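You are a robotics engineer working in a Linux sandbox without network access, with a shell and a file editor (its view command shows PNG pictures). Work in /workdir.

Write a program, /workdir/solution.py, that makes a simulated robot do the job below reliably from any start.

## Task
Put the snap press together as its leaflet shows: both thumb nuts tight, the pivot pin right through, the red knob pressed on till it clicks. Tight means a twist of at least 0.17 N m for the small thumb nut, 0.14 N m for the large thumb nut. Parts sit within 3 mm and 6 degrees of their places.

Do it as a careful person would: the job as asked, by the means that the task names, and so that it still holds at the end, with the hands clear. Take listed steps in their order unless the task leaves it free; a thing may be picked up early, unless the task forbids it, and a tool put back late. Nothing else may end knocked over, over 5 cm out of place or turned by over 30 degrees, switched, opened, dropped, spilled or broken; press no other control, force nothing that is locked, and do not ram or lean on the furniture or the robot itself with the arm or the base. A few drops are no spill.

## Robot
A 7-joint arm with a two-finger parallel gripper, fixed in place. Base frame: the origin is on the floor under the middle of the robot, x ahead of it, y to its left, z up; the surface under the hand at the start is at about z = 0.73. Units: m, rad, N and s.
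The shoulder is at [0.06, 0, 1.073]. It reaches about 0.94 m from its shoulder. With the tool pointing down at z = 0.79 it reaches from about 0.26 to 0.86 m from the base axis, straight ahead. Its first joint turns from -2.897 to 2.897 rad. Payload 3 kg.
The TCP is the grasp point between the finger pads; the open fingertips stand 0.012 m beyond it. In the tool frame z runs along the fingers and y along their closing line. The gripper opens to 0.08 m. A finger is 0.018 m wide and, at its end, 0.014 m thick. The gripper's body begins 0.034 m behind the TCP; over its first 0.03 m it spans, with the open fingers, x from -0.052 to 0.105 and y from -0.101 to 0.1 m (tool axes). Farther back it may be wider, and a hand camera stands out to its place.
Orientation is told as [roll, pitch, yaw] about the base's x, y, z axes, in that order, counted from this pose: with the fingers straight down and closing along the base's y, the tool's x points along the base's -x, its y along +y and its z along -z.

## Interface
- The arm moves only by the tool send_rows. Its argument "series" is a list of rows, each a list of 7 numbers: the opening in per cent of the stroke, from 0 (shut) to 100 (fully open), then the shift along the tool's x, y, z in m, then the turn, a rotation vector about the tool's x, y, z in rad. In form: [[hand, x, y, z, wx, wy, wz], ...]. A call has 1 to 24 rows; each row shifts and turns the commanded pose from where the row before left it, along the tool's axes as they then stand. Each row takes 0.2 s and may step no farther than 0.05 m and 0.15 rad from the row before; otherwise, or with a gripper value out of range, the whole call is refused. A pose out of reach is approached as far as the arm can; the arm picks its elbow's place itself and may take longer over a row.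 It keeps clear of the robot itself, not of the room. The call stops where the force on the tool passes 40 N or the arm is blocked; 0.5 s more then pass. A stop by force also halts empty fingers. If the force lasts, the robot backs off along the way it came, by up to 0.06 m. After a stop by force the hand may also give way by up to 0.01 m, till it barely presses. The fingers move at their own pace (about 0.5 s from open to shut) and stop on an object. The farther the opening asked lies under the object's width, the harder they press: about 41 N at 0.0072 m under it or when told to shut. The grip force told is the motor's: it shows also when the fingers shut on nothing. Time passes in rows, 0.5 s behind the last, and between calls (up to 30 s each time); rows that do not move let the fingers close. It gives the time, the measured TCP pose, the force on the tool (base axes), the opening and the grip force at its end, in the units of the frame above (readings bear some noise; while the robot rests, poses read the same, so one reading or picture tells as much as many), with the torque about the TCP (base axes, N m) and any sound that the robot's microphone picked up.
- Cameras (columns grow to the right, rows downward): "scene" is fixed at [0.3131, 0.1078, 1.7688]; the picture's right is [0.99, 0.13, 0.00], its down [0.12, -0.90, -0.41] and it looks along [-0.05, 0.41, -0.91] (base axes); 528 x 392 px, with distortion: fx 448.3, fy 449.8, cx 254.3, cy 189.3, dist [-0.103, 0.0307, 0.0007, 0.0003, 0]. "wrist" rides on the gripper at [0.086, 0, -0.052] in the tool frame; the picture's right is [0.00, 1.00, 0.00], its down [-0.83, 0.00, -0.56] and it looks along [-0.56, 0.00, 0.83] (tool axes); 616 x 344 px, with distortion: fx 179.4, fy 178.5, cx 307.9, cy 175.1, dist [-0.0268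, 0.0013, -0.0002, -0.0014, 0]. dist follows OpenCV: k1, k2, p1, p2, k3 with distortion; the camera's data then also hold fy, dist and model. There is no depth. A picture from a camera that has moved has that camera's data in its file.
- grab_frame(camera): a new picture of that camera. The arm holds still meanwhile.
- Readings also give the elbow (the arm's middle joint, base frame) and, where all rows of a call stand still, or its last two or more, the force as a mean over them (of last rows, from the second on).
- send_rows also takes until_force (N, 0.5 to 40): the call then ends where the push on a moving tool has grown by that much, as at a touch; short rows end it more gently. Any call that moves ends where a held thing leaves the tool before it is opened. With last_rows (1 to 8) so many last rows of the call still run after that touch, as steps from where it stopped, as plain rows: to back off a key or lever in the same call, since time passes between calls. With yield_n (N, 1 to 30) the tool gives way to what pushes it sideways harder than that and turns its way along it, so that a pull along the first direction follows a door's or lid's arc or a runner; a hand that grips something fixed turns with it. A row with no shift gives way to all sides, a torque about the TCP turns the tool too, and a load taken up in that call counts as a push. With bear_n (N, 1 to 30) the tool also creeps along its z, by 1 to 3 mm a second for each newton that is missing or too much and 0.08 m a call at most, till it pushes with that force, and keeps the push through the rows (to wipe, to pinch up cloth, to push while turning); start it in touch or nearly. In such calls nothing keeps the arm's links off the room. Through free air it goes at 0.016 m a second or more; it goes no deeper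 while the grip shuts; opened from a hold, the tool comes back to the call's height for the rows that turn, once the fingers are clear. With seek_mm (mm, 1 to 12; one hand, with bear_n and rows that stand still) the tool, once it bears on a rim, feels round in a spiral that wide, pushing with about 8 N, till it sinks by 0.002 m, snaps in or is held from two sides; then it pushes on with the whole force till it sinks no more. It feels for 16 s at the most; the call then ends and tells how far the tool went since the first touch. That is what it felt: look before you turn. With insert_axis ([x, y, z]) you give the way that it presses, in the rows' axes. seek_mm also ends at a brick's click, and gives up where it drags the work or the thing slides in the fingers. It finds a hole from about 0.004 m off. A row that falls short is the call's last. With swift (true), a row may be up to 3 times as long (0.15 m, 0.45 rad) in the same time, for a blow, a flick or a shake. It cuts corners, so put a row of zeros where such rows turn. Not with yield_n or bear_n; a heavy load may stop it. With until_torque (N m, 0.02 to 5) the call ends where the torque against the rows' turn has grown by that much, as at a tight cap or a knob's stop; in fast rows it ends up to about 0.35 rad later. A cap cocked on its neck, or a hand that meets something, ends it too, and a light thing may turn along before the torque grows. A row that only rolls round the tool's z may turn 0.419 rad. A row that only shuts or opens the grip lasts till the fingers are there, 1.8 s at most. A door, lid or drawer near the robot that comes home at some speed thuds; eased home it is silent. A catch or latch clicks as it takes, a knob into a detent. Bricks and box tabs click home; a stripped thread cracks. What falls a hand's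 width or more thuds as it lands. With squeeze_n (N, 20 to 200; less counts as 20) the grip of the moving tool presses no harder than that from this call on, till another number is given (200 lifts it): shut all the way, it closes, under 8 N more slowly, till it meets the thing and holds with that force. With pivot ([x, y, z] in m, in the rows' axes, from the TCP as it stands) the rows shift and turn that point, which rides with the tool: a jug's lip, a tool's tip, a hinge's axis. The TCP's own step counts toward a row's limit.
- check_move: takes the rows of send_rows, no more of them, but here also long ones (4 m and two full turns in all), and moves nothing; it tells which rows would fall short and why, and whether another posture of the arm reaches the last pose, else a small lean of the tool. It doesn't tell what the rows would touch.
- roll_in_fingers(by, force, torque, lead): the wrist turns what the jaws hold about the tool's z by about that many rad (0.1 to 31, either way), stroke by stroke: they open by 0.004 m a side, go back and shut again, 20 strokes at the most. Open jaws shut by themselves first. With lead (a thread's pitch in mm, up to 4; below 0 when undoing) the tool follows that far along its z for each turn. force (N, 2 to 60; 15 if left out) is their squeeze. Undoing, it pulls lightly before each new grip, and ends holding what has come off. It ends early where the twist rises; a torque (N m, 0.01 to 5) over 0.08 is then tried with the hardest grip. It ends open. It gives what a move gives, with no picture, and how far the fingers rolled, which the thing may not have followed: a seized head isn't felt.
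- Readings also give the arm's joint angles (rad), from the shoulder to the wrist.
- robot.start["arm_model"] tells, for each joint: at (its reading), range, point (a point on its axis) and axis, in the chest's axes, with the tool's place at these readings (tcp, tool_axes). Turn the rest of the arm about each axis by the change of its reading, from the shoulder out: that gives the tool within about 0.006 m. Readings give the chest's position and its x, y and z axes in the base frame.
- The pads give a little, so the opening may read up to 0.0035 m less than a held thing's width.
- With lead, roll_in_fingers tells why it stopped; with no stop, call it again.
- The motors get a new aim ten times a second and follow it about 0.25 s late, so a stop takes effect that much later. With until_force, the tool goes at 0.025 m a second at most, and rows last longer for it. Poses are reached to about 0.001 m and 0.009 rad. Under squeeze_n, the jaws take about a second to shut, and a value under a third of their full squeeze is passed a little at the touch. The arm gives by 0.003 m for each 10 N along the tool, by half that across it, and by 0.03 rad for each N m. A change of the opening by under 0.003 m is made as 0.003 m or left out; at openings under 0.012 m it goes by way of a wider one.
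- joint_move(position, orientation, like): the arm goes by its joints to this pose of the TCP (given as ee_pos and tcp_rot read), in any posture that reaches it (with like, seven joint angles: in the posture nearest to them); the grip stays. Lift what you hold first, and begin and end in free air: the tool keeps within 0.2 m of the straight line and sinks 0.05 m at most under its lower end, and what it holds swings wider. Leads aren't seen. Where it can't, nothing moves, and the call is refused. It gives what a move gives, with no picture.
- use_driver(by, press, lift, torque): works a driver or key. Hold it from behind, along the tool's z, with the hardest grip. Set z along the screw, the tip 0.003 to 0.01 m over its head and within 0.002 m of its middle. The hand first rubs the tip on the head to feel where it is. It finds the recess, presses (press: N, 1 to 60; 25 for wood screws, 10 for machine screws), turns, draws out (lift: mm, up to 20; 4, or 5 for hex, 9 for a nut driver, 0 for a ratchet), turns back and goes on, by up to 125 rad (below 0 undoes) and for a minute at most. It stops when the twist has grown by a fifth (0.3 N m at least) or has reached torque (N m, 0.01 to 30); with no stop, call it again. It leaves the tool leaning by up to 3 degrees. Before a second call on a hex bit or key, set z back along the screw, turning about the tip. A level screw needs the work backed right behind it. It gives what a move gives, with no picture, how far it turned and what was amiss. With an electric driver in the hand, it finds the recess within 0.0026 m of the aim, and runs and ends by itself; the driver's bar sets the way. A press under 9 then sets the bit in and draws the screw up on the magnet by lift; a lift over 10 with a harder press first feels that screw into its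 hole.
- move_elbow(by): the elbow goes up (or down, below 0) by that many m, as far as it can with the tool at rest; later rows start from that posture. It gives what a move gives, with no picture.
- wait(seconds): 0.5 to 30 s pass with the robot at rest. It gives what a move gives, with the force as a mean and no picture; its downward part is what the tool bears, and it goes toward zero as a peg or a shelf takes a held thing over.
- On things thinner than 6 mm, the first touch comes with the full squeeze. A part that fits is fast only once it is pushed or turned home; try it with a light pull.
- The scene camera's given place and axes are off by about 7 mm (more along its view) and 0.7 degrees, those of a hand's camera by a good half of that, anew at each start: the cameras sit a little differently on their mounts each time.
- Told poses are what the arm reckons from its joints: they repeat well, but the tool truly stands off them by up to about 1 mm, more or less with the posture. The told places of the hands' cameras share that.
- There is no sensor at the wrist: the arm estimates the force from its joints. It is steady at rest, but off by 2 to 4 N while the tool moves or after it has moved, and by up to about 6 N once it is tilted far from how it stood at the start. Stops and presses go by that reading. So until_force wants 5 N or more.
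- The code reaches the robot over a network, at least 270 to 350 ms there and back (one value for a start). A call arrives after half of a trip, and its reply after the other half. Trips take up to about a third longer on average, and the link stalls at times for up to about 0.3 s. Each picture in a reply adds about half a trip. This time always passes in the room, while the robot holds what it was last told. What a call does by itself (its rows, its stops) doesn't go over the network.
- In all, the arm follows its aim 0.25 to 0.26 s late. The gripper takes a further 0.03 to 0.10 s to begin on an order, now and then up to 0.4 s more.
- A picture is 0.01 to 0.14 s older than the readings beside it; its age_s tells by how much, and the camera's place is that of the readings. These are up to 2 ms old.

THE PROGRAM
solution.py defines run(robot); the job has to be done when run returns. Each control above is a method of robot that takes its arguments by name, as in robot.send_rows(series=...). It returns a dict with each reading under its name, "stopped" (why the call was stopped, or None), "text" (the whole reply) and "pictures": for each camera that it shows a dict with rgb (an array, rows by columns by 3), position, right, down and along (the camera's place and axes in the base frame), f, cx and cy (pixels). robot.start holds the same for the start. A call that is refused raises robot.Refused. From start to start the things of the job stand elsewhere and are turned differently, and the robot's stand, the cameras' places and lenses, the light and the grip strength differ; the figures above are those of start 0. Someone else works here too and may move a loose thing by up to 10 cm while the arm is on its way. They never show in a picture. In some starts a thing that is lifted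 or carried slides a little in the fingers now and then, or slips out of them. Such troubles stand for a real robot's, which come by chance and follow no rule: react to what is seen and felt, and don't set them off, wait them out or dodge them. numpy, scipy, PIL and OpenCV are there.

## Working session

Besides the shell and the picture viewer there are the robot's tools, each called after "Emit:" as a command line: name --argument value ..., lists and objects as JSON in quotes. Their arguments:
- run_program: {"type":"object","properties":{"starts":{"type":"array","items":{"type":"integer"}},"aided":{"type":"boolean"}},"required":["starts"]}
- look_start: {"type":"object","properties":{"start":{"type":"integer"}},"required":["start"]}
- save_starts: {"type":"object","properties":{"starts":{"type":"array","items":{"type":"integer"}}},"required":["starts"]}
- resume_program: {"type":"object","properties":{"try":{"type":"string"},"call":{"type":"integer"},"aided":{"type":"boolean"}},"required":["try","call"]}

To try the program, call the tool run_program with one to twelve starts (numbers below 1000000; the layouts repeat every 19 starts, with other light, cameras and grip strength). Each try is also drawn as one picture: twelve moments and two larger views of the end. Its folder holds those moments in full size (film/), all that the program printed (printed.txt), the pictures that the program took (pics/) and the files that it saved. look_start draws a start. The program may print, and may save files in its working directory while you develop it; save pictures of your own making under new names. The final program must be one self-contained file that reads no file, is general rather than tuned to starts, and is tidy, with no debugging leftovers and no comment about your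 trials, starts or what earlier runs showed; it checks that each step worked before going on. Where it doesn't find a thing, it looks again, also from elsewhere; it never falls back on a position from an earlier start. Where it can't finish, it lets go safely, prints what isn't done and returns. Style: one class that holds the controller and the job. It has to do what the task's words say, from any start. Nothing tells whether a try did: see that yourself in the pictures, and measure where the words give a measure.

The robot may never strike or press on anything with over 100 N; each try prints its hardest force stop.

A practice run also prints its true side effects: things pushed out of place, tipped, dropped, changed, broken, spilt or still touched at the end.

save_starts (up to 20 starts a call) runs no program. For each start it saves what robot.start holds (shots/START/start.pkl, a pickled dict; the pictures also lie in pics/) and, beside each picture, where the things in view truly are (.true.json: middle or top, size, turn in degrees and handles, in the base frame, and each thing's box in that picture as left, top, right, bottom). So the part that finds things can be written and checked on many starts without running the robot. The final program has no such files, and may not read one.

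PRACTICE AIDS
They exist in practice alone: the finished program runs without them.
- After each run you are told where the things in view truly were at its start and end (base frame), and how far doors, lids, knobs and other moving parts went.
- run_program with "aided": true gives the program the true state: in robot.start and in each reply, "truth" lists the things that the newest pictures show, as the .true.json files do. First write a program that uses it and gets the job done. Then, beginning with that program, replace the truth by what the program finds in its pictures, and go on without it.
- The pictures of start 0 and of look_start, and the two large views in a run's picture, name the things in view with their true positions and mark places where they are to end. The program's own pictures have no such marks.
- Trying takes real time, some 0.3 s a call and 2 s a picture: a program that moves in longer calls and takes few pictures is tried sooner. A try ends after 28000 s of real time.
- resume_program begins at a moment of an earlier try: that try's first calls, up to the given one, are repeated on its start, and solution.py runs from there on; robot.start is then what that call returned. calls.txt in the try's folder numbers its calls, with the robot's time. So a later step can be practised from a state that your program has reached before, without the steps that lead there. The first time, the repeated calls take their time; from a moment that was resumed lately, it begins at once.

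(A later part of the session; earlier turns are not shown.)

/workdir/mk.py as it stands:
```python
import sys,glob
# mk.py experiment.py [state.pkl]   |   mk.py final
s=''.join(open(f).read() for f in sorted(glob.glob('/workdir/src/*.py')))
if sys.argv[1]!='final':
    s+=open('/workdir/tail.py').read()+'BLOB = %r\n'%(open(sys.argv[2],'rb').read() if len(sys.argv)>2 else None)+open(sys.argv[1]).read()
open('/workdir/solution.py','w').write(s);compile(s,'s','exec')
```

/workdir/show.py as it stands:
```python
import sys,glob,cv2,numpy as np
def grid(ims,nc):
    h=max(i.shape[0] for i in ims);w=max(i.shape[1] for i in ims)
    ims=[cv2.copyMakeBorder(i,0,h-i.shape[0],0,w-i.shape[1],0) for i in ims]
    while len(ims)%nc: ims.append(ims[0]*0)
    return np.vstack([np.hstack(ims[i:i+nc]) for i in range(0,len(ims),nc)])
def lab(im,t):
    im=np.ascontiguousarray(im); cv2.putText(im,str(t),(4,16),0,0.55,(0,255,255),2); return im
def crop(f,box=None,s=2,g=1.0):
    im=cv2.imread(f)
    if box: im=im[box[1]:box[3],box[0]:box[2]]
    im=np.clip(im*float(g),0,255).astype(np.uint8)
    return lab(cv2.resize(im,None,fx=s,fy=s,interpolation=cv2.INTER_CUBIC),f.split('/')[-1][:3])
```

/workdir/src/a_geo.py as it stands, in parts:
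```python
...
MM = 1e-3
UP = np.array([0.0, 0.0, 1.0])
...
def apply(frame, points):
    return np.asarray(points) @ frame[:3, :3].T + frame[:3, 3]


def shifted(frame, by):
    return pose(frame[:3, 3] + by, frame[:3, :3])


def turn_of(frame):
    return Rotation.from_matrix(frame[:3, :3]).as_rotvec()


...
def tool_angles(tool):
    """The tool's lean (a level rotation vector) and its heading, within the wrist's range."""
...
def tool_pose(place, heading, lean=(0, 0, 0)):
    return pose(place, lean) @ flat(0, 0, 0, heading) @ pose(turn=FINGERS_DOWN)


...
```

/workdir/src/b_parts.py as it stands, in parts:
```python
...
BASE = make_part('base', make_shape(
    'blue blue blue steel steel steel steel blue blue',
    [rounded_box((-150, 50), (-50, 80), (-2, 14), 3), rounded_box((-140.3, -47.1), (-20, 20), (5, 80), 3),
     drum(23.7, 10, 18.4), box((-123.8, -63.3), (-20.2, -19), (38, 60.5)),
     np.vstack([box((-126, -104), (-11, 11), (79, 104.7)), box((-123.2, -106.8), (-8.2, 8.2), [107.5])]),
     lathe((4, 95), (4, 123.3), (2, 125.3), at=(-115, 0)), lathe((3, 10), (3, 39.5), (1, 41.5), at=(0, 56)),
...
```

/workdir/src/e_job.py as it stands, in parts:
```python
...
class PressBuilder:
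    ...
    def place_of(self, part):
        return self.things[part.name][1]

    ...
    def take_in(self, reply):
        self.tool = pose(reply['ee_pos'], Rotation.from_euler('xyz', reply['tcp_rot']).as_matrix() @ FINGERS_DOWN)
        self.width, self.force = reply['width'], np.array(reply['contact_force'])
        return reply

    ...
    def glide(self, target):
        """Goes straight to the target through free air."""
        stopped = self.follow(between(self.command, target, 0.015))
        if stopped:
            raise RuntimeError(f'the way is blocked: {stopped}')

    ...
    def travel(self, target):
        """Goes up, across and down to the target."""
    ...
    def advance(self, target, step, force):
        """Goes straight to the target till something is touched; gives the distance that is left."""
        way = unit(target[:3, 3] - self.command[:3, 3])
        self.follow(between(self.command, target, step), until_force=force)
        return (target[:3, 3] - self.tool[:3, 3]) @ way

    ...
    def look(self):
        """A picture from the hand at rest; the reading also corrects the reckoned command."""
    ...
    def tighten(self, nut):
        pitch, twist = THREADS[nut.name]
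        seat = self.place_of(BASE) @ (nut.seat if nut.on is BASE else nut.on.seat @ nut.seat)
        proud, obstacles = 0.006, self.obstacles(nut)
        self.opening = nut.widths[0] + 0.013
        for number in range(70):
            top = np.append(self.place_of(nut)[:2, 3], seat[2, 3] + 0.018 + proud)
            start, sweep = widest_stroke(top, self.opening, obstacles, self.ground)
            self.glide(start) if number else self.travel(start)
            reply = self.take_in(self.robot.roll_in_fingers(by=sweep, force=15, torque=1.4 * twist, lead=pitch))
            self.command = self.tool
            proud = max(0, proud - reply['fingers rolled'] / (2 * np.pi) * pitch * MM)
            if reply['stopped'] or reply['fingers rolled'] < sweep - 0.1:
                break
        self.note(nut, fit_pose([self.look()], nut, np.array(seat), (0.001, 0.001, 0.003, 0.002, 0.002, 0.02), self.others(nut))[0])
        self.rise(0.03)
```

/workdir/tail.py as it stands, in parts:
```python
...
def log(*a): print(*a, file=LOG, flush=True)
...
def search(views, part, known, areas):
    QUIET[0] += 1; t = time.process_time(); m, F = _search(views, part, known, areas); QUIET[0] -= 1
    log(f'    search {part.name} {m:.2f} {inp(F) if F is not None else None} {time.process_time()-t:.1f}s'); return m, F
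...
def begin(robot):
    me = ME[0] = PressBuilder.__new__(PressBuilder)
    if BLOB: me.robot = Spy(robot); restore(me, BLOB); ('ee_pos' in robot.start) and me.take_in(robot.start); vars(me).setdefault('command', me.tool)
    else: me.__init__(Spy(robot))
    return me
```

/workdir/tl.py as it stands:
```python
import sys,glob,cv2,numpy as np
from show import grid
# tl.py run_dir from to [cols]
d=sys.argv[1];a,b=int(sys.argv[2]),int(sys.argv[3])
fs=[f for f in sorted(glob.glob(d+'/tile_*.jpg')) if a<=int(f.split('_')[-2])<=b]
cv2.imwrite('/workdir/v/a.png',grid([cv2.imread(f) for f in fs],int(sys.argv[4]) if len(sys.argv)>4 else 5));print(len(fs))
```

```bash
cd /workdir; cat > lg.py <<'E'
import sys,re
# lg.py run from to [regex]
d=sys.argv[1];a,b=int(sys.argv[2]),int(sys.argv[3]);pat=sys.argv[4] if len(sys.argv)>4 else '.'
n=0
for l in open(f'/workdir/runs/{d}/log.txt'):
    m=re.match(r'  #(\d+)',l)
    if m: n=int(m.group(1))
    if a<=n<=b and re.search(pat,l):
        l=re.sub(r'\s+',' ',l.strip()).replace('[ ','[').replace(' ]',']').replace("'",'').replace('. ',' ').replace('.]',']').replace('roll_in_fingers','ROLL').replace('until_force','uf')
        l=re.sub(r'(\d\.\d\d)\d+',r'\1',l)
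        print(l[:330])
E
python3 lg.py 012_start12 0 40 'bundle|until|base'; python3 lg.py 012_start12 40 999 'until|roll|seek|plan|park|!!' | cut -c1-260; python3 lg.py 012_start12 185 215
```

```text
search base 2.08 [671.66 -64.64 731.96][0 0 -89.6] 1.5s
search base 1.87 [675.78 -64.73 730.51][-0.2 0.3 -90.3] 1.3s
#30 t62 21 {uf: 6} p=[677.3 7.3 822.7] F=[-0.4 1.4 0.7] Tz=0.01 w=12.2 stopped in row 14: TOUCH
bundle 0.85 [0.8 0.4 0 2.3 0.7 4.2 -2.6 0.6 5.6 -2 -2.6 2.7]
#36 t92 7 {uf: 7} p=[88.6 -23.92 21.22] F=[-2.7 -0.1 1.1] Tz=0.07 w=43.9
#45 t108 11 {uf: 6} p=[-340.75 -299.47 22.45] F=[-2.1 0.5 2.3] Tz=0.23 w=32.0 stopped in row 8: TOUCH
plan die holder: cost 0.65 w36 hold [1.78 -1.03 20.68] goal [-0 -0 14][0 0 30] lean 10 heading 90 (0.6s)
#52 t122 7 {uf: 7} p=[-95.04 -148.86 20.68] F=[-2.4 -0 0.6] Tz=0.12 w=46.0
#64 t140 6 {uf: 8} p=[1.16 0.3 34.3] F=[-2.8 -0.9 0.9] Tz=-0.06 w=34.6 stopped in row 6: TOUCH
plan lower die: cost 0.97 w14 hold [1.52 1.52 26.71] goal [0.14 -0.03 22.38][0.7 0.2 135.1] lean 9 heading -270 (0.7s)
#73 t156 7 {uf: 7} p=[-290.43 -164.39 27.28] F=[-2.5 0.3 0.4] Tz=0.05 w=23.7
#86 t175 8 {uf: 8} p=[-1.55 0.53 49.1] F=[-3.5 -1.5 1.8] Tz=0.14 w=12.7 stopped in row 8: TOUCH
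plan hem guide: cost 1.15 w30 hold [0 4.31 19.1] goal [-0 56 14][0 0 0] lean 10 heading 0 (0.2s)
#95 t191 7 {uf: 7} p=[-180.31 -168.77 19.06] F=[-2.5 1.3 0.6] Tz=0.10 w=39.8
#107 t211 17 {uf: 8} p=[0.38 60.9 33.06] F=[-2 -1.5 1.7] Tz=0.07 w=28.6 stopped in row 17: TOUCH
plan small thumb nut: cost 0.45 w25 hold [0.64 1.11 17.77] goal [0 56 26][0 -0 30] lean 10 heading 0 (0.6s)
#116 t228 7 {uf: 7} p=[-232.61 -95.34 16.96] F=[-2.9 0.4 0.5] Tz=0.14 w=34.6
#128 t247 11 {uf: 8} p=[0.07 56.93 48.67] F=[-2.4 0.7 0.9] Tz=0.12 w=24.2 stopped in row 10: TOUCH
#134 t267 ROLL {by: 2.6, force: 15, torque: 0.23, lead: 1.0} p=[-0.33 55.44 54.57] F=[-3 1.3 0.4] Tz=-0.12 w=38.0 fingers rolled: 2.60 strokes: 2
#136 t280 ROLL {by: 2.6, force: 15, torque: 0.23, lead: 1.0} p=[0.17 54.45 54.57] F=[-1.6 0.3 -0.3] Tz=0.04 w=37.7 fingers rolled: 2.60 strokes: 2
#138 t294 ROLL {by: 2.6, force: 15, torque: 0.23, lead: 1.0} p=[-0.03 55.95 54.47] F=[-3.4 1.3 -0.3] Tz=0.05 w=37.7 fingers rolled: 2.60 strokes: 2
#140 t307 ROLL {by: 2.6, force: 15, torque: 0.23, lead: 1.0} p=[0.17 56.24 54.17] F=[-1.6 -0.2 -0.1] Tz=0.01 w=37.7 fingers rolled: 2.60 strokes: 2
#142 t321 ROLL {by: 2.6, force: 15, torque: 0.23, lead: 1.0} p=[-0.33 55.44 53.67] F=[-2.6 0.2 -0.4] Tz=0.11 w=37.7 fingers rolled: 2.60 strokes: 2
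#144 t334 ROLL {by: 2.6, force: 15, torque: 0.23, lead: 1.0} p=[-0.53 54.64 54.47] F=[-1.9 1 -1.7] Tz=-0.09 w=37.7 fingers rolled: 2.60 strokes: 2
#146 t348 ROLL {by: 2.6, force: 15, torque: 0.23, lead: 1.0} p=[-0.03 56.24 51.87] F=[-3.2 -0.1 -0] Tz=0.00 w=38.0 fingers rolled: 2.60 strokes: 2
#148 t361 ROLL {by: 2.6, force: 15, torque: 0.23, lead: 1.0} p=[-0.33 55.14 51.87] F=[-2.7 0.7 -0.5] Tz=0.00 w=37.7 fingers rolled: 2.60 strokes: 2
#150 t375 ROLL {by: 2.6, force: 15, torque: 0.23, lead: 1.0} p=[-0.43 54.74 52.77] F=[-1.9 1.3 -0.4] Tz=0.10 w=37.7 fingers rolled: 2.60 strokes: 2
#152 t388 ROLL {by: 2.6, force: 15, torque: 0.23, lead: 1.0} p=[0.27 55.74 51.97] F=[-4 0.5 -0.9] Tz=0.05 w=37.7 fingers rolled: 2.60 strokes: 2
#154 t402 ROLL {by: 2.6, force: 15, torque: 0.23, lead: 1.0} p=[-0.13 55.34 51.87] F=[-2.8 0.2 1.2] Tz=-0.10 w=37.7 fingers rolled: 2.60 strokes: 2
#156 t416 ROLL {by: 2.6, force: 15, torque: 0.23, lead: 1.0} p=[-0.42 54.04 52.07] F=[-2 0.7 -1.1] Tz=-0.10 w=37.7 fingers rolled: 2.60 strokes: 2
#158 t429 ROLL {by: 2.6, force: 15, torque: 0.23, lead: 1.0} p=[0.07 55.64 51.97] F=[-3.4 -0 0.5] Tz=-0.01 w=37.7 fingers rolled: 2.60 strokes: 2
#160 t443 ROLL {by: 2.6, force: 15, torque: 0.23, lead: 1.0} p=[-0.13 55.34 52.37] F=[-1.3 -0.9 -2.6] Tz=-0.11 w=37.7 fingers rolled: 2.60 strokes: 2
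#162 t467 ROLL {by: 2.6, force: 15, torque: 0.23, lead: 1.0} p=[0.37 56.24 51.97] F=[-4.7 0.9 -0.9] Tz=-0.20 w=37.7 fingers rolled: 2.60 strokes: 4
#164 t489 ROLL {by: 2.6, force: 15, torque: 0.23, lead: 1.0} p=[0.57 55.54 51.87] F=[-4.4 -0.9 -1] Tz=-0.16 w=37.7 the twist at the wrist rose to the torque asked for fingers rolled: 0.85 strokes: 2
plan press head: cost 0.02 w36 hold [-61 0 85] goal [0 -0 80][0 0 -0] lean 0 heading -270 (0.1s)
#172 t502 7 {uf: 7} p=[-323.4 16.1 84.63] F=[-2.3 0.5 -0] Tz=0.02 w=45.5
#185 t523 24 {uf: 8} p=[-58.15 -0.22 186.66] F=[-1.2 0.7 -5.3] Tz=-0.01 w=35.9 stopped in row 17: TOUCH
#186 t542 3 {bear_n: 12, seek_mm: 3, insert_axis: [0.02, 0.00, 0.99]} p=[-59.14 1.93 165.65] F=[-7.2 6 -8.1] Tz=-0.63 w=35.9 the tool went since the first touch: [0.00, -0.00, 0.00]
#187 t544 2 {uf: 10} p=[-59.24 2.03 165.65] F=[-6.3 3 -0.9] Tz=-0.77 w=35.9
plan large thumb nut: cost 0.62 w34 hold [1.74 -0.47 20.73] goal [-114.53 -0.18 106.11][2.4 -0.5 -164.4] lean 12 heading -269 (0.9s)
#196 t561 7 {uf: 7} p=[69 -181.54 22.17] F=[-2.4 0.1 -0.8] Tz=0.03 w=42.9
#210 t584 12 {uf: 8} p=[-117.81 -0.22 136.52] F=[-1 0.1 2] Tz=0.03 w=32.2 stopped in row 9: TOUCH
#211 t590 3 {bear_n: 12, seek_mm: 3, insert_axis: [-0.17, 0.00, 0.98]} p=[-117.81 -0.22 136.32] F=[1.4 -5.9 4.8] Tz=0.04 w=32.2 stopped in row 3: it sank and bears again, or is held from two sides; the commanded pose is now the measured one the tool went since
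#212 t592 7 {uf: 10} p=[-117.81 -0.22 136.32] F=[-1 -1.3 2.1] Tz=0.04 w=32.2 stopped in row 3: TOUCH
#220 t603 12 {uf: 8} p=[-118.11 -0.12 136.32] F=[-8 -1.3 1.7] Tz=0.08 w=32.2 stopped in row 9: TOUCH
#221 t608 3 {bear_n: 12, seek_mm: 3, insert_axis: [-0.20, 0.00, 0.97]} p=[-118.11 -0.22 136.22] F=[-5.4 -0.8 0.6] Tz=0.09 w=32.2 stopped in row 3: it sank and bears again, or is held from two sides; the commanded pose is now the measured one the tool went sinc
#222 t609 6 {uf: 10} p=[-118.11 -0.22 136.22] F=[-4.6 -0.6 0.6] Tz=0.08 w=32.2 stopped in row 3: TOUCH
#230 t621 12 {uf: 8} p=[-118.41 -0.12 136.32] F=[-1.8 1.3 1.3] Tz=-0.03 w=32.2 stopped in row 10: TOUCH
#231 t626 3 {bear_n: 12, seek_mm: 3, insert_axis: [-0.24, -0.00, 0.96]} p=[-118.41 -0.12 136.12] F=[-2 0.4 0.6] Tz=-0.07 w=32.2 stopped in row 3: it sank and bears again, or is held from two sides; the commanded pose is now the measured one the tool went since
#232 t627 6 {uf: 10} p=[-118.41 -0.12 136.12] F=[-1.3 -0.4 1.3] Tz=-0.05 w=32.2 stopped in row 4: TOUCH
!! fit large thumb nut the large thumb nut does not go home
#185 t523 24 {uf: 8} p=[-58.15 -0.22 186.66] F=[-1.2 0.7 -5.3] Tz=-0.01 w=35.9 stopped in row 17: TOUCH
#186 t542 3 {bear_n: 12, seek_mm: 3, insert_axis: [0.02, 0.00, 0.99]} p=[-59.14 1.93 165.65] F=[-7.2 6 -8.1] Tz=-0.63 w=35.9 the tool went since the first touch: [0.00, -0.00, 0.00]
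#187 t544 2 {uf: 10} p=[-59.24 2.03 165.65] F=[-6.3 3 -0.9] Tz=-0.77 w=35.9
#188 t546 3 p=[-59.14 1.83 165.35] F=[-2.6 0.9 -0] Tz=-0.05 w=46.0
#189 t547 3 p=[-57.46 0.61 197.86] F=[-5.9 0.9 -0.5] Tz=-0.03 w=46.0
fit press head s=0.79 d(tool)=[0.45 0.78 1.14] r=[0.8 2.1 0.5] -> [1.23 0.88 81.46][-0.1 -1.7 0.6]
== fit large thumb nut state 191
plan large thumb nut: cost 0.62 w34 hold [1.74 -0.47 20.73] goal [-114.53 -0.18 106.11][2.4 -0.5 -164.4] lean 12 heading -269 (0.9s)
#192 t556 24 p=[71.37 -180.94 62.67] F=[-4.4 -0.8 2.2] Tz=0.10 w=42.9
fit large thumb nut s=0.89 d(tool)=[-0.11 0.02 -0.04] r=[-0 -0 -0] -> [66.61 -182.93 -0.18][-0.1 0.1 90.1]
colour 0.91
#195 t559 2 p=[68.68 -180.19 46.47] F=[-2.7 0.4 -0.3] Tz=0.03 w=42.9
#196 t561 7 {uf: 7} p=[69 -181.54 22.17] F=[-2.4 0.1 -0.8] Tz=0.03 w=42.9
fit large thumb nut s=0.83 d(tool)=[0.02 0.05 -0.12] r=[-0 -0 -0] -> [66.56 -182.91 -0.06][-0.1 0 90.1]
colour 0.93
#199 t564 1 p=[67.6 -180.95 21.07] F=[-3.8 0.8 -2.4] Tz=-0.02 w=42.9
#200 t566 3 p=[67.7 -181.05 21.07] F=[-3.7 0.5 -2.4] Tz=-0.02 w=32.2
#201 t568 3 p=[67.38 -181.58 51.47] F=[-2.3 -1.4 -2.6] Tz=0.02 w=32.2
#202 t573 24 p=[-118.67 -0.65 208.92] F=[-1.7 -1.9 -0.3] Tz=0.01 w=32.2
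#203 t575 4 p=[-118.94 -0.74 170.42] F=[-2.9 0.3 -0] Tz=0.02 w=32.2
fit large thumb nut s=0.71 d(tool)=[-0.28 0.05 -0.18] r=[-0 0.3 -0] -> [-116.4 -0.77 149.57][2.6 -0.4 -164.3]
fit press head s=0.82 d(tool)=[-1.48 0.22 -0.67] r=[0 -0 -0] -> [-0.36 0.66 81.81][-0.1 -1.7 0.6]
#206 t578 2 p=[-119.02 -0.78 151.32] F=[-3.6 0.9 1.7] Tz=-0.02 w=32.2
fit large thumb nut s=0.79 d(tool)=[-0.22 -0.04 0.16] r=[-0 -0.2 -0] -> [-116.91 -0.68 130.47][2.2 -0.3 -164.3]
fit press head s=0.69 d(tool)=[-0.78 0.16 -0.14] r=[-0 -0 0] -> [0.43 0.71 81.44][-0.1 -1.7 0.6]
#209 t581 1 p=[-118.32 -0.09 147.72] F=[-3.1 0.2 3.1] Tz=0.02 w=32.2
#210 t584 12 {uf: 8} p=[-117.81 -0.22 136.52] F=[-1 0.1 2] Tz=0.03 w=32.2 stopped in row 9: TOUCH
#211 t590 3 {bear_n: 12, seek_mm: 3, insert_axis: [-0.17, 0.00, 0.98]} p=[-117.81 -0.22 136.32] F=[1.4 -5.9 4.8] Tz=0.04 w=32.2 stopped in row 3: it sank and bears again, or is held from two sides; the commanded pose is now the measured one the tool went since the first touch: [0.0, 0.0, -0.00]
#212 t592 7 {uf: 10} p=[-117.81 -0.22 136.32] F=[-1 -1.3 2.1] Tz=0.04 w=32.2 stopped in row 3: TOUCH
#213 t594 6 p=[-118.24 0.45 164.02] F=[-3.2 -1.3 -2.5] Tz=0.00 w=32.2
fit large thumb nut s=0.72 d(tool)=[-0.03 0.06 -0.13] r=[-0 -1.8 -0] -> [-116.26 0.68 144.09][-0 -0.4 -165.1]
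fit press head s=0.83 d(tool)=[-0.53 0.01 -0.25] r=[0 -0 -0] -> [0.65 0.88 81.59][-0.1 -1.7 0.6]
```

```bash
cd /workdir; python3 lg.py 012_start12 172 185 | tail -9; python3 lg.py 012_start5 0 999 'plan press head|plan large|seek|bundle'; python3 lg.py 012_start5 160 200 'uf|until|fit press head' | cut -c1-150;  python3 lg.py 012_start5 190 999 'roll|!!|passed' | sed -n '1,3p;12,14p;20,22p;30,32p;50,52p' | cut -c1-220; python3 lg.py 012_start5 336 999;  python3 tl.py runs/012_start12 174 208
```

```text
#177 t509 3 p=[-322.82 16.77 113.93] F=[-2.3 -1 -4.8] Tz=-0.12 w=35.9
#178 t513 15 p=[-61.39 0.09 235.76] F=[-3.8 0.2 -5.5] Tz=-0.10 w=35.9
fit press head s=0.77 d(tool)=[-1.22 0.01 0.45] r=[0.2 1.2 -0.2] -> [-0.4 0.05 151.7][-0.1 -1.2 0.2]
fit base s=0.39 d(tool)=[-1.24 0.06 -0] r=[-0 -0 0] -> [-1.25 -0.07 -0][-0 0 -0]
#181 t516 2 p=[-60.57 -0.05 217.36] F=[-1.5 -0.6 -3.6] Tz=-0.03 w=35.9
fit press head s=0.81 d(tool)=[-0.07 0.13 -0.47] r=[-0.2 0.2 0.4] -> [-1.21 -0.84 132.83][-0.3 -0.3 -0.1]
fit base s=0.60 d(tool)=[0.65 0.21 -0.01] r=[-0 0 -0] -> [0.65 -0.21 -0][-0 -0 0]
#184 t519 1 p=[-58.27 -0.06 213.76] F=[-2.1 0.3 -3.2] Tz=0.04 w=35.9
#185 t523 24 {uf: 8} p=[-58.15 -0.22 186.66] F=[-1.2 0.7 -5.3] Tz=-0.01 w=35.9 stopped in row 17: TOUCH
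bundle 0.83 [-1 -2.1 -0 2.5 0.5 -30.9 2.5 2.1 -2.5 -3.1 3.4 -6.7]
#49 t128 3 {bear_n: 12, seek_mm: 3, insert_axis: [-0.01, 0.00, 0.99]} p=[-0.82 0.11 34.8] F=[0.8 1.1 6.3] Tz=-0.13 w=34.0 the tool went since the first touch: [0.0, -0.00, -0.00]
plan press head: cost 0.34 w36 hold [-62.29 0 86.31] goal [0 0 80][0 -0 0] lean 10 heading 90 (0.1s)
plan large thumb nut: cost 0.62 w34 hold [1.8 0 20.73] goal [-115.86 -0.36 107.94][0.2 -0.1 150] lean 10 heading 60 (0.6s)
#190 t751 ROLL {by: 2.6, force: 15, torque: 0.23, lead: 1.0} p=[-0.81 53.75 52.97] F=[-0.9 -0.6 -0.2] Tz=-0.18 w=37.7 fingers rolled: 2.60 strokes: 2
#192 t766 ROLL {by: 2.6, force: 15, torque: 0.23, lead: 1.0} p=[-0.21 54.75 52.77] F=[-0.4 1.1 -0.1] Tz=-0.05 w=37.7 fingers rolled: 2.60 strokes: 2
#194 t780 ROLL {by: 2.6, force: 15, torque: 0.23, lead: 1.0} p=[-0.21 56.35 52.76] F=[0.5 1.8 0.5] Tz=-0.10 w=37.7 fingers rolled: 2.60 strokes: 2
#212 t909 ROLL {by: 2.6, force: 15, torque: 0.23, lead: 1.0} p=[-0.31 54.85 53.17] F=[0 0.3 0.2] Tz=-0.06 w=37.7 fingers rolled: 2.60 strokes: 2
#214 t923 ROLL {by: 2.6, force: 15, torque: 0.23, lead: 1.0} p=[-0.31 54.25 52.77] F=[-2.2 1 -0.7] Tz=-0.14 w=37.7 fingers rolled: 2.60 strokes: 2
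#216 t937 ROLL {by: 2.6, force: 15, torque: 0.23, lead: 1.0} p=[0.19 55.45 53.26] F=[-0.2 1.3 -0.2] Tz=-0.04 w=37.7 fingers rolled: 2.60 strokes: 2
#228 t1022 ROLL {by: 2.6, force: 15, torque: 0.23, lead: 1.0} p=[-0.11 55.25 52.76] F=[0.6 0.8 0.8] Tz=-0.16 w=37.7 fingers rolled: 2.60 strokes: 2
#230 t1036 ROLL {by: 2.6, force: 15, torque: 0.23, lead: 1.0} p=[0.19 55.95 52.96] F=[-1 0.8 0.7] Tz=-0.20 w=37.7 fingers rolled: 2.60 strokes: 2
#232 t1051 ROLL {by: 2.6, force: 15, torque: 0.23, lead: 1.0} p=[-0.01 55.65 53.16] F=[-0.8 1.5 -1.3] Tz=-0.17 w=37.7 fingers rolled: 2.60 strokes: 2
#248 t1165 ROLL {by: 2.6, force: 15, torque: 0.23, lead: 1.0} p=[-0.31 54.95 53.17] F=[-0.8 0.1 0.3] Tz=-0.06 w=37.7 fingers rolled: 2.60 strokes: 2
#250 t1179 ROLL {by: 2.6, force: 15, torque: 0.23, lead: 1.0} p=[-0.01 55.65 52.66] F=[-0.1 1.4 -0.8] Tz=-0.09 w=37.7 fingers rolled: 2.60 strokes: 2
#252 t1193 ROLL {by: 2.6, force: 15, torque: 0.23, lead: 1.0} p=[-0.61 53.85 53.37] F=[-0.2 1.6 -0.9] Tz=-0.07 w=37.7 fingers rolled: 2.60 strokes: 2
#335 t1482 ROLL {by: np.float64(1.6), force: 15, torque: 0.19, lead: 1.25} p=[-115.78 -0.29 136.24] F=[-1.5 0 0.4] Tz=-0.12 w=50.3 fingers rolled: 1.60 strokes: 2
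#337 t1493 ROLL {by: np.float64(1.6), force: 15, torque: 0.19, lead: 1.25} p=[-115.28 0.2 136.14] F=[-0.1 1.4 -0.6] Tz=-0.16 w=50.3 fingers rolled: 1.60 strokes: 2
#339 t1504 ROLL {by: np.float64(1.6), force: 15, torque: 0.19, lead: 1.25} p=[-115.88 0.81 136.33] F=[-0.3 2.4 -0.5] Tz=-0.16 w=50.3 fingers rolled: 1.60 strokes: 2
#336 t1485 12 p=[-115.68 -0.39 136.54] F=[0.9 1.6 0.2] Tz=-0.15 w=46.2
#337 t1493 ROLL {by: np.float64(1.6), force: 15, torque: 0.19, lead: 1.25} p=[-115.28 0.2 136.14] F=[-0.1 1.4 -0.6] Tz=-0.16 w=50.3 fingers rolled: 1.60 strokes: 2
#338 t1496 12 p=[-116.38 0.11 136.63] F=[-0.8 2.4 -0.5] Tz=-0.02 w=46.2
#339 t1504 ROLL {by: np.float64(1.6), force: 15, torque: 0.19, lead: 1.25} p=[-115.88 0.81 136.33] F=[-0.3 2.4 -0.5] Tz=-0.16 w=50.3 fingers rolled: 1.60 strokes: 2
#340 t1506 13 p=[-119.78 12.51 139] F=[-1 6.6 -0.5] Tz=0.15 w=46.6 stopped in row 5: the force on the tool passed its limit at 54 N (the readings are from after the stop); the commanded pose is now the measured one stops so far: 1, the hardest at 54 N
!! tighten large thumb nut the way is blocked: stopped in row 5: the force on the tool passed its limit at 54 N (the readings are from after the stop); the commanded pose is now the measured one
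12
```

View /workdir/v/a.png

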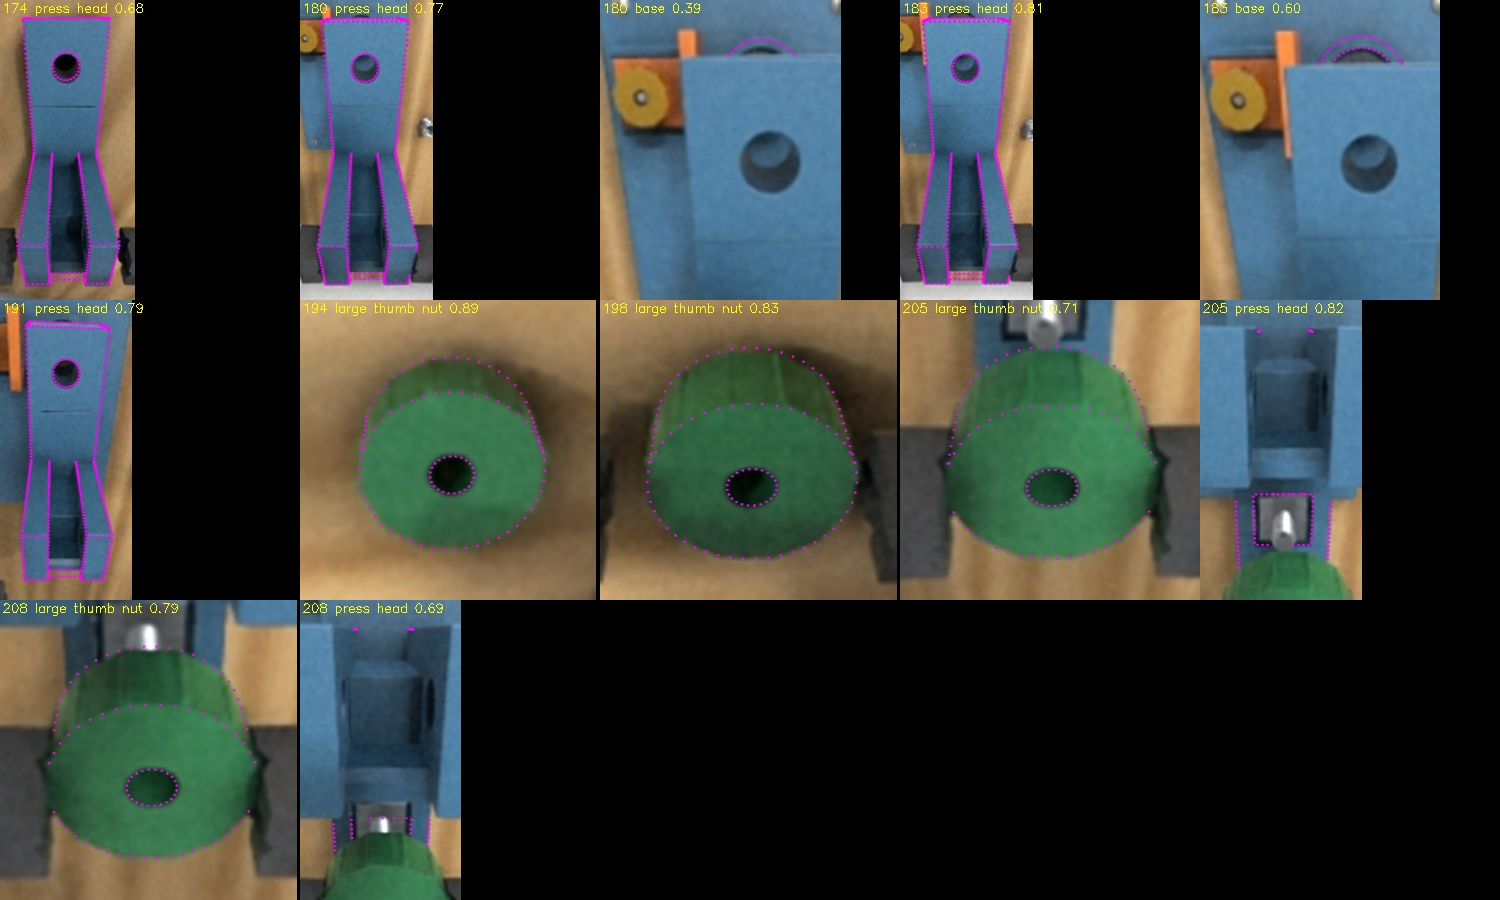

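```bash
cd /workdir; python3 lg.py 012_start5 28 52 'uf|until|seek|fit die h|fit base' | cut -c1-170; python3 lg.py 012_start5 100 260 'roll' | sed 's/.*p=\[\([^]]*\)\].*Tz=\([^ ]*\).*strokes: \(.\).*/\1 \2 \3/' | awk '{printf "%s/%s/%s ", $3,$4,$5}' | cut -c1-700; echo;  python3 lg.py 012_start5 95 999 'fit small|uf|until|fit press head|fit base' | cut -c1-170
```

```text
#30 t63 21 {uf: 6} p=[675.6 106.4 823.9] F=[0 0.6 1.5] Tz=-0.07 w=11.8 stopped in row 12: TOUCH
== fit die holder state 31
fit die holder s=0.94 d(tool)=[-0.34 0.01 -0.06] r=[-0 -0 -0] -> [-19.21 109.69 -0.61][-0.1 0.1 90]
#36 t92 7 {uf: 7} p=[-19.07 110.08 20.72] F=[-0.1 0 0.9] Tz=-0.03 w=45.9
fit die holder s=0.74 d(tool)=[-0.03 -0.05 -0.31] r=[-0 -0 -0] -> [-19.17 109.73 -0.31][-0 0.1 90]
fit die holder s=0.76 d(tool)=[-0.07 0.42 -0.55] r=[0 -1.2 -0] -> [-0.74 -0.35 43.33][1.9 0.3 164.7]
fit base s=0.79 d(tool)=[-0.63 0.46 -0.06] r=[-0 -0 0] -> [-0.65 -0.49 0.05][-0 0 -0]
fit die holder s=0.75 d(tool)=[0.06 -0.11 0.18] r=[0 0.5 0] -> [-0.28 -1.12 24.96][-0.4 -0.3 165.2]
fit base s=0.71 d(tool)=[-0.51 0.33 -0.65] r=[-0 0 0.1] -> [-0.54 -0.44 0.65][-0 -0 -0.1]
#48 t110 6 {uf: 8} p=[-1.33 0.32 38] F=[-0.6 1.3 -0.3] Tz=-0.03 w=34.0 stopped in row 6: TOUCH
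#49 t128 3 {bear_n: 12, seek_mm: 3, insert_axis: [-0.01, 0.00, 0.99]} p=[-0.82 0.11 34.8] F=[0.8 1.1 6.3] Tz=-0.13 w=34.0 the tool went since the first touch: [0.0, -0.00
#50 t129 2 {uf: 10} p=[-0.92 0.11 34.7] F=[0.9 -1.5 12.2] Tz=-0.10 w=34.0
fit die holder s=0.83 d(tool)=[0.58 0.12 -0.11] r=[0.1 0.3 0] -> [-0.24 -0.2 14.25][0.9 -0.3 168.7]
55.16/-0.14/2 55.07/-0.14/2 54.76/-0.14/2 53.37/-0.14/2 52.86/-0.12/2 53.26/-0.17/2 53.27/-0.10/2 52.16/-0.05/2 52.86/-0.22/2 52.76/-0.11/2 52.66/-0.04/2 52.46/-0.06/2 52.57/-0.09/2 53.16/-0.06/2 52.46/-0.09/2 52.66/-0.07/2 52.16/-0.13/3 52.87/-0.11/3 52.76/-0.14/2 53.16/-0.11/2 52.56/0.01/2 52.86/-0.11/2 52.87/-0.14/2 52.76/-0.07/2 52.67/-0.04/2 52.67/-0.15/2 53.06/-0.11/2 52.96/0.02/2 53.06/-0.10/2 52.97/-0.04/2 53.46/-0.05/2 53.06/-0.11/2 52.86/-0.08/2 52.46/-0.08/2 52.97/-0.18/2 52.77/-0.05/2 52.76/-0.10/2 53.17/0.03/2 53.37/-0.12/2 53.56/-0.10/2 53.66/-0.19/2 53.26/-0.13/2 52.56/-0.04/2 53.26/-0.07/2 52.76/-0.22/2 53.17/-0.06/2 52.77/-0.14/2 53.26/-0.04/2 52.87/-0.14/2 53.06/-0.11/2 52.

#95 t208 17 {uf: 8} p=[-0.01 37.42 38.61] F=[0.6 -1.4 3.1] Tz=-0.08 w=51.4
== fit small thumb nut state 99
fit small thumb nut s=0.82 d(tool)=[-0.63 0.34 -0.12] r=[-0 -0 -0] -> [-115.28 -151.8 -0.26][-0.1 0.1 90]
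#104 t224 7 {uf: 7} p=[-116.07 -150.49 17.31] F=[-0.7 0.2 -0.2] Tz=0.03 w=34.4
fit small thumb nut s=0.82 d(tool)=[-0.09 0.18 -0.11] r=[-0 -0 -0] -> [-115.48 -151.74 -0.17][-0.1 0.1 90]
fit small thumb nut s=0.87 d(tool)=[-0.27 0.42 -0.19] r=[0 -0.5 0] -> [-0 56.12 67.32][0.1 -0.3 75]
fit base s=0.76 d(tool)=[0.08 0.27 -0.43] r=[-0 0 0.1] -> [-0.3 -0.12 0.45][-0 -0 -0.1]
fit small thumb nut s=0.80 d(tool)=[-0.16 0.03 0.08] r=[0 -0.2 0] -> [-0.02 56.55 48.51][0.3 -0.5 75]
fit base s=0.81 d(tool)=[-0.08 0.41 -0.78] r=[-0 0 0.2] -> [-0.45 0.02 0.77][-0 -0 -0.2]
#116 t242 12 {uf: 8} p=[0.19 57.84 48.86] F=[0.7 1.3 1.3] Tz=-0.05 w=24.1 stopped in row 10: TOUCH
fit small thumb nut s=0.90 d(tool)=[-0.49 -0.23 0.01] r=[-0.1 -0.4 -0] -> [-0.03 57.29 31.12][0.3 -0.3 75]
fit small thumb nut s=0.80 d(tool)=[-0.31 0.03 -0.27] r=[0 0 -0] -> [0.12 56.29 26.27][-0 -0 -0]
== fit press head state 263
fit press head s=0.85 d(tool)=[0.19 0.19 0.08] r=[0.1 -0 -0.1] -> [-62.5 -304.19 -0.18][0 -0 -23.1]
#268 t1264 7 {uf: 7} p=[-120.16 -280.02 85.53] F=[0.4 1.8 0.2] Tz=-0.02 w=45.9
fit press head s=0.79 d(tool)=[-0.53 0.29 -0.46] r=[0 0.3 0.2] -> [-63.03 -304.4 0.47][0 -0.3 -23.2]
fit press head s=0.75 d(tool)=[0.26 0.3 0.45] r=[0.2 0.7 0.1] -> [0.74 -0.87 151.11][0.2 -0.6 -0.2]
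fit base s=0.00 d(tool)=[0 0 0] r=[0 0 0] -> [0 0 0][0 0 0]
fit press head s=0.79 d(tool)=[0.08 -0.06 -0.04] r=[0.2 0 0] -> [-0.05 1.13 132.02][0.5 -0 0.4]
fit base s=0.00 d(tool)=[0 0 0] r=[0 0 0] -> [0 0 0][0 0 0]
#281 t1286 24 {uf: 8} p=[-60.8 0.47 169.87] F=[-1.3 1.1 -6.8] Tz=-0.08 w=35.9
#282 t1288 3 {uf: 8} p=[-61 0.36 166.87] F=[-1.3 1.7 -3.1] Tz=-0.05 w=35.9 stopped in row 3: TOUCH
fit press head s=0.83 d(tool)=[-1.29 0.25 0.25] r=[0.1 -0.1 -0.1] -> [-0.93 -0.35 79.68][0.1 0.1 -0]
#291 t1304 7 {uf: 7} p=[59.71 -178.65 21.28] F=[0.1 2.7 0.5] Tz=-0.09 w=42.9
fit press head s=0.87 d(tool)=[0.3 -0.3 -0.18] r=[-0 -0 0] -> [-0.55 -0.27 79.89][0.1 0.1 -0.1]
fit press head s=0.82 d(tool)=[-0.56 -0.2 -0.22] r=[-0 0 0] -> [-1.34 0.11 79.79][0.1 0.1 -0]
#303 t1324 12 {uf: 8} p=[-117.18 1.11 136.73] F=[0.5 1.4 -0] Tz=0.03 w=32.6 stopped in row 9: TOUCH
```

```bash
cd /workdir; grep -il "crack\|sound\|click\|thud" runs/012_*/log.txt; python3 lg.py 012_start5 152 160 | cut -c1-250; ls runs/012_start5/film; python3 - <<'E'
from show import *
import glob
d='/workdir/runs/012_start5/'
fs=sorted(glob.glob(d+'pics/*wrist.png'))
t=[f for f in sorted(glob.glob(d+'tile_*.jpg')) if 255<=int(f.split('_')[-2])<=263]
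f2=sorted(glob.glob('/workdir/runs/012_start12/pics/*wrist.png'))
print([f[-13:-10] for f in fs][-12:],[f[-13:-10] for f in f2][-18:])
cv2.imwrite('v/a.png',grid([crop(fs[-11],(228,190,388,310),4.5,1.4),crop(f2[-16],(228,190,388,310),4.5,1.4)],2))
E
```

```text
#152 t457 ROLL {by: 2.6, force: 15, torque: 0.23, lead: 1.0} p=[0.19 56.15 52.66] F=[0.3 1 0.6] Tz=-0.07 w=38.1 fingers rolled: 2.60 strokes: 2
#153 t462 19 p=[-0.01 57.15 52.96] F=[-1.1 1.2 0.5] Tz=-0.09 w=38.1
#154 t479 ROLL {by: 2.6, force: 15, torque: 0.23, lead: 1.0} p=[0.29 55.95 52.16] F=[-1.5 1 -0] Tz=-0.13 w=38.1 fingers rolled: 2.60 strokes: 3
#155 t484 20 p=[0.59 58.05 52.36] F=[-0.8 0.5 0.5] Tz=-0.08 w=38.1
#156 t501 ROLL {by: 2.6, force: 15, torque: 0.23, lead: 1.0} p=[-0.51 55.05 52.87] F=[-1.4 0.2 0.4] Tz=-0.11 w=38.1 fingers rolled: 2.60 strokes: 3
#157 t506 19 p=[-0.11 57.05 52.76] F=[-2 1.4 0.4] Tz=-0.12 w=38.1
#158 t516 ROLL {by: 2.6, force: 15, torque: 0.23, lead: 1.0} p=[-0.01 56.05 52.76] F=[-0.6 0.7 0.2] Tz=-0.14 w=38.1 fingers rolled: 2.60 strokes: 2
#159 t521 19 p=[0.79 57.05 53.06] F=[-0.9 -0.3 -0.3] Tz=-0.12 w=38.1
#160 t531 ROLL {by: 2.6, force: 15, torque: 0.23, lead: 1.0} p=[0.59 56.65 53.16] F=[-0.7 0.4 -0.3] Tz=-0.11 w=38.1 fingers rolled: 2.60 strokes: 2
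00_0s.png
01_30s.png
02_98s.png
03_150s.png
04_212s.png
05_312s.png
06_516s.png
07_722s.png
08_899s.png
09_1066s.png
10_1316s.png
11_1506s.png
['147', '317', '321', '325', '331', '334', '341', '344', '348', '353', '357', '363'] ['146', '152', '155', '162', '205', '210', '214', '220', '223', '233', '236', '240', '248', '251', '258', '261', '269', '272']
```

View /workdir/v/a.png

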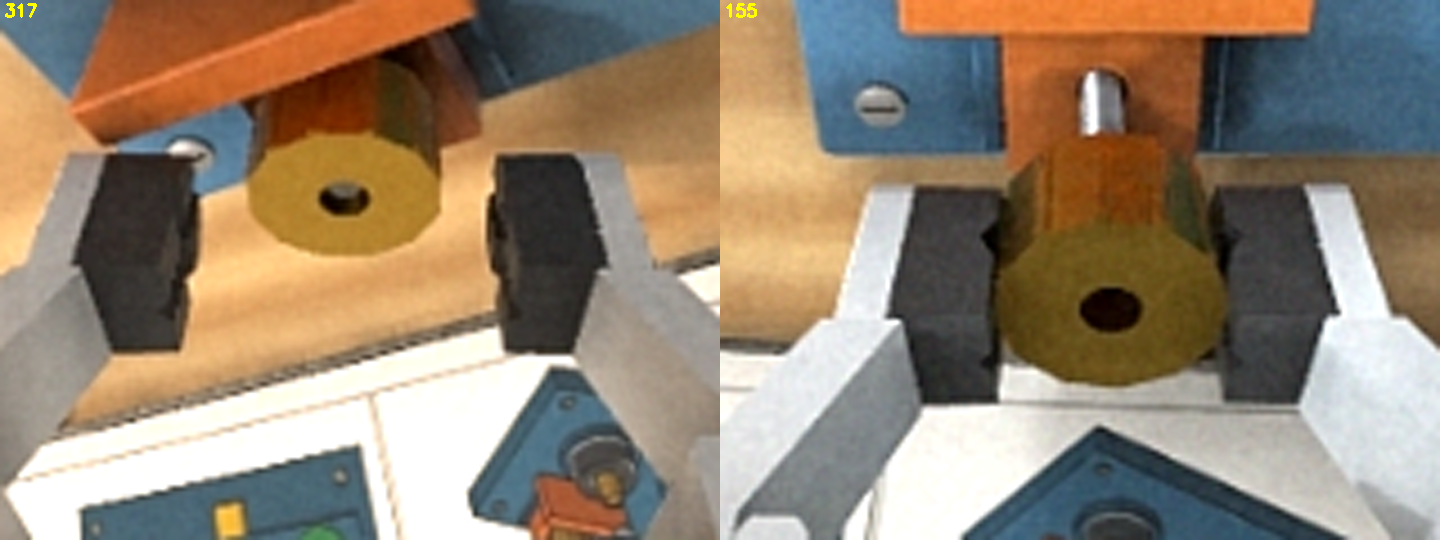

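```bash
cd /workdir; cat > x3.py <<'E'
def run(robot):
    me = begin(robot)
    R = me.robot
    P = me.place_of(BASE); h = turn_of(P)[2] + np.pi / 2
    me.opening = 0.038
    def yaw():
        r = robot.grab_frame(camera='wrist'); t = [t for t in r['truth'] if t['name'] == 'small thumb nut'] if isinstance(r['truth'], list) else r['truth']
        return t
    start = tool_pose(apply(P, (0, .056, .044 + .012 - .008)), h + 0.2)
    me.travel(shifted(start, 0.02 * UP)); me.look(); me.glide(start); log(yaw())
    for force, torque in ((15, .24), (15, .24), (30, .24), (30, .24), (30, .35), (30, .5), (40, .7), (40, 1.0), (40, 1.5), (15, .24)):
        r = me.take_in(R.roll_in_fingers(by=0.4, force=force, torque=torque, lead=1.0)); me.command = me.tool
        log('heading', np.degrees(tool_angles(me.tool)[1] - h).round(1), [t['yaw'] for t in yaw()])
        me.glide(start)
E
python3 mk.py x3.py runs/012_start5/state_0263.pkl
```

```text
(no output)
```

Emit:
resume_program --try "012_start5" --call 263 --aided true

```text
start 5: the program ran to its end; ended at 1355 s after 35 calls; force stops 0; side effects: none; picture: runs/013_start5/film.png
truly, at the start (base frame, m): die holder middle [0.784, 0.054, 0.74], turned -56.0 degrees; lower die middle [0.475, 0.343, 0.741], turned 80.0 degrees; hem guide middle [0.667, 0.257, 0.743], turned 159.0 degrees; press head middle [0.395, 0.154, 0.774], turned -113.0 degrees; return spring middle [0.574, 0.149, 0.743], turned 105.0 degrees; press ram middle [0.71, -0.247, 0.772], turned 73.0 degrees; press lever middle [0.602, -0.205, 0.745], turned 70.0 degrees; pivot pin middle [0.725, -0.168, 0.76], turned -121.0 degrees; small thumb nut middle [0.523, 0.15, 0.739], turned 37.0 degrees; large thumb nut middle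 [0.494, -0.024, 0.739], turned 11.0 degrees; palm knob middle [0.475, -0.096, 0.743], turned -28.0 degrees
truly, at the end (base frame, m): die holder middle [0.675, 0.035, 0.754], turned 22.0 degrees; lower die middle [0.676, 0.035, 0.764], turned 54.0 degrees; hem guide middle [0.727, 0.035, 0.757], turned -91.0 degrees; press head middle [0.395, 0.154, 0.774], turned -113.0 degrees; press ram middle [0.71, -0.247, 0.772], turned 73.0 degrees; press lever middle [0.602, -0.205, 0.745], turned 70.0 degrees; pivot pin middle [0.725, -0.168, 0.76], turned -121.0 degrees; small thumb nut middle [0.731, 0.035, 0.765], turned -12.0 degrees; tool stand middle [0.738, -0.145, 0.753], turned -121.0 degrees; snap press leaflet middle [0.927, 0.069, 0.863], turned -89.0 degrees; cone seat middle [0.77, -0.362, 0.735], turned -90.0 degrees; cone seat middle [0.68, -0.362, 0.735], turned -90.0 degrees
```

```bash
cd /workdir; python3 lg.py 013_start5 0 999 'roll|heading|name' | sed 's/p=.*Tz/Tz/' | cut -c1-300
```

```text
[{name: small thumb nut, centre: [0.73, 0.03, 0.76], size: [0.02, 0.02, 0.01], yaw: -11.0, tilt: 0, foot_top_z: [0.75, 0.77]}]
#268 t1272 ROLL {by: 0.4, force: 15, torque: 0.24, lead: 1.0} Tz=-0.12 w=37.7 the twist at the wrist rose to the torque asked for fingers rolled: 0.14 strokes: 2
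heading 1.2 [-11.0]
#270 t1280 ROLL {by: 0.4, force: 15, torque: 0.24, lead: 1.0} Tz=-0.07 w=38.5 fingers rolled: 0.40 strokes: 1
heading -11.3 [-11.0]
#272 t1293 ROLL {by: 0.4, force: 30, torque: 0.24, lead: 1.0} Tz=-0.06 w=37.7 the twist at the wrist rose to the torque asked for fingers rolled: 0.14 strokes: 2
heading 1.6 [-11.0]
#274 t1308 ROLL {by: 0.4, force: 30, torque: 0.24, lead: 1.0} Tz=-0.10 w=38.5 fingers rolled: 0.40 strokes: 2
heading -11.8 [-11.0]
#276 t1316 ROLL {by: 0.4, force: 30, torque: 0.35, lead: 1.0} Tz=-0.06 w=38.5 fingers rolled: 0.40 strokes: 1
heading -11.3 [-11.0]
#278 t1324 ROLL {by: 0.4, force: 30, torque: 0.5, lead: 1.0} Tz=-0.06 w=38.5 fingers rolled: 0.40 strokes: 1
heading -11.5 [-11.0]
#280 t1331 ROLL {by: 0.4, force: 40, torque: 0.7, lead: 1.0} Tz=-0.16 w=38.5 fingers rolled: 0.40 strokes: 1
heading -11.5 [-11.0]
#282 t1338 ROLL {by: 0.4, force: 40, torque: 1.0, lead: 1.0} Tz=-0.16 w=38.5 fingers rolled: 0.40 strokes: 1
heading -11.0 [-12.0]
#284 t1345 ROLL {by: 0.4, force: 40, torque: 1.5, lead: 1.0} Tz=-0.22 w=38.5 fingers rolled: 0.40 strokes: 1
heading -11.5 [-12.0]
#286 t1353 ROLL {by: 0.4, force: 15, torque: 0.24, lead: 1.0} Tz=-0.16 w=38.5 fingers rolled: 0.40 strokes: 1
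heading -11.7 [-12.0]
```

```bash
cd /workdir; cat > x3.py <<'E'
def run(robot):
    me = begin(robot)
    R = me.robot
    P = me.place_of(BASE); h = turn_of(P)[2] + np.pi / 2
    me.opening = 0.038
    def yaw(): return [t['yaw'] for t in robot.grab_frame(camera='wrist')['truth'] if t['name'] == 'small thumb nut']
    def rows(hand, *rolls, **o):
        r = robot.send_rows(series=[[hand, 0, 0, 0, 0, 0, a] for a in rolls], **o); me.take_in(r)
        return f"{r['torque'][2]:.2f}/{r['width']*1000:.1f}/{r['finger_force']:.0f}/{np.degrees(tool_angles(me.tool)[1] - h):.0f}" + (' ' + r['text'] if 'crack' in r['text'] else '')
    for depth, hand, sq in ((8, 47, 200), (8, 0, 200), (8, 0, 20), (6, 0, 200), (4.5, 0, 200), (9.5, 0, 200)):
        start = tool_pose(apply(P, (0, .056, .044 + .012 - depth * MM)), h + 0.2)
        me.travel(shifted(start, 0.02 * UP)); me.look(); me.glide(start)
        out = [rows(hand, 0, 0, 0, 0, 0, squeeze_n=sq)] + [rows(hand, 0.05) for _ in range(8)] + [rows(47, 0, 0, 0)]
        me.command = me.tool
        log('T', depth, hand, sq, *out, yaw())
E
python3 mk.py x3.py runs/012_start5/state_0263.pkl
```

```text
(no output)
```

Emit:
resume_program --try "012_start5" --call 263 --aided true

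```text
start 5: the program ran to its end; ended at 1365 s after 90 calls; force stops 0; side effects: none; picture: runs/014_start5/film.png
truly, at the start (base frame, m): die holder middle [0.784, 0.054, 0.74], turned -56.0 degrees; lower die middle [0.475, 0.343, 0.741], turned 80.0 degrees; hem guide middle [0.667, 0.257, 0.743], turned 159.0 degrees; press head middle [0.395, 0.154, 0.774], turned -113.0 degrees; return spring middle [0.574, 0.149, 0.743], turned 105.0 degrees; press ram middle [0.71, -0.247, 0.772], turned 73.0 degrees; press lever middle [0.602, -0.205, 0.745], turned 70.0 degrees; pivot pin middle [0.725, -0.168, 0.76], turned -121.0 degrees; small thumb nut middle [0.523, 0.15, 0.739], turned 37.0 degrees; large thumb nut middle [0.494, -0.024, 0.739], turned 11.0 degrees; palm knob middle [0.475, -0.096, 0.743], turned -28.0 degrees
truly, at the end (base frame, m): die holder middle [0.675, 0.035, 0.754], turned 22.0 degrees; lower die middle [0.676, 0.035, 0.764], turned 54.0 degrees; hem guide middle [0.727, 0.035, 0.757], turned -91.0 degrees; press head middle [0.395, 0.154, 0.774], turned -113.0 degrees; press ram middle [0.71, -0.247, 0.772], turned 73.0 degrees; press lever middle [0.602, -0.205, 0.745], turned 70.0 degrees; pivot pin middle [0.725, -0.168, 0.76], turned -121.0 degrees; small thumb nut middle [0.731, 0.035, 0.765], turned -12.0 degrees; palm knob middle [0.475, -0.096, 0.743], turned -28.0 degrees; tool stand middle [0.738, -0.145, 0.753], turned -121.0 degrees; snap press leaflet middle [0.927, 0.069, 0.863], turned -89.0 degrees; cone seat middle [0.77, -0.362, 0.735], turned -90.0 degrees; cone seat middle [0.68, -0.362, 0.735], turned -90.0 degrees
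```

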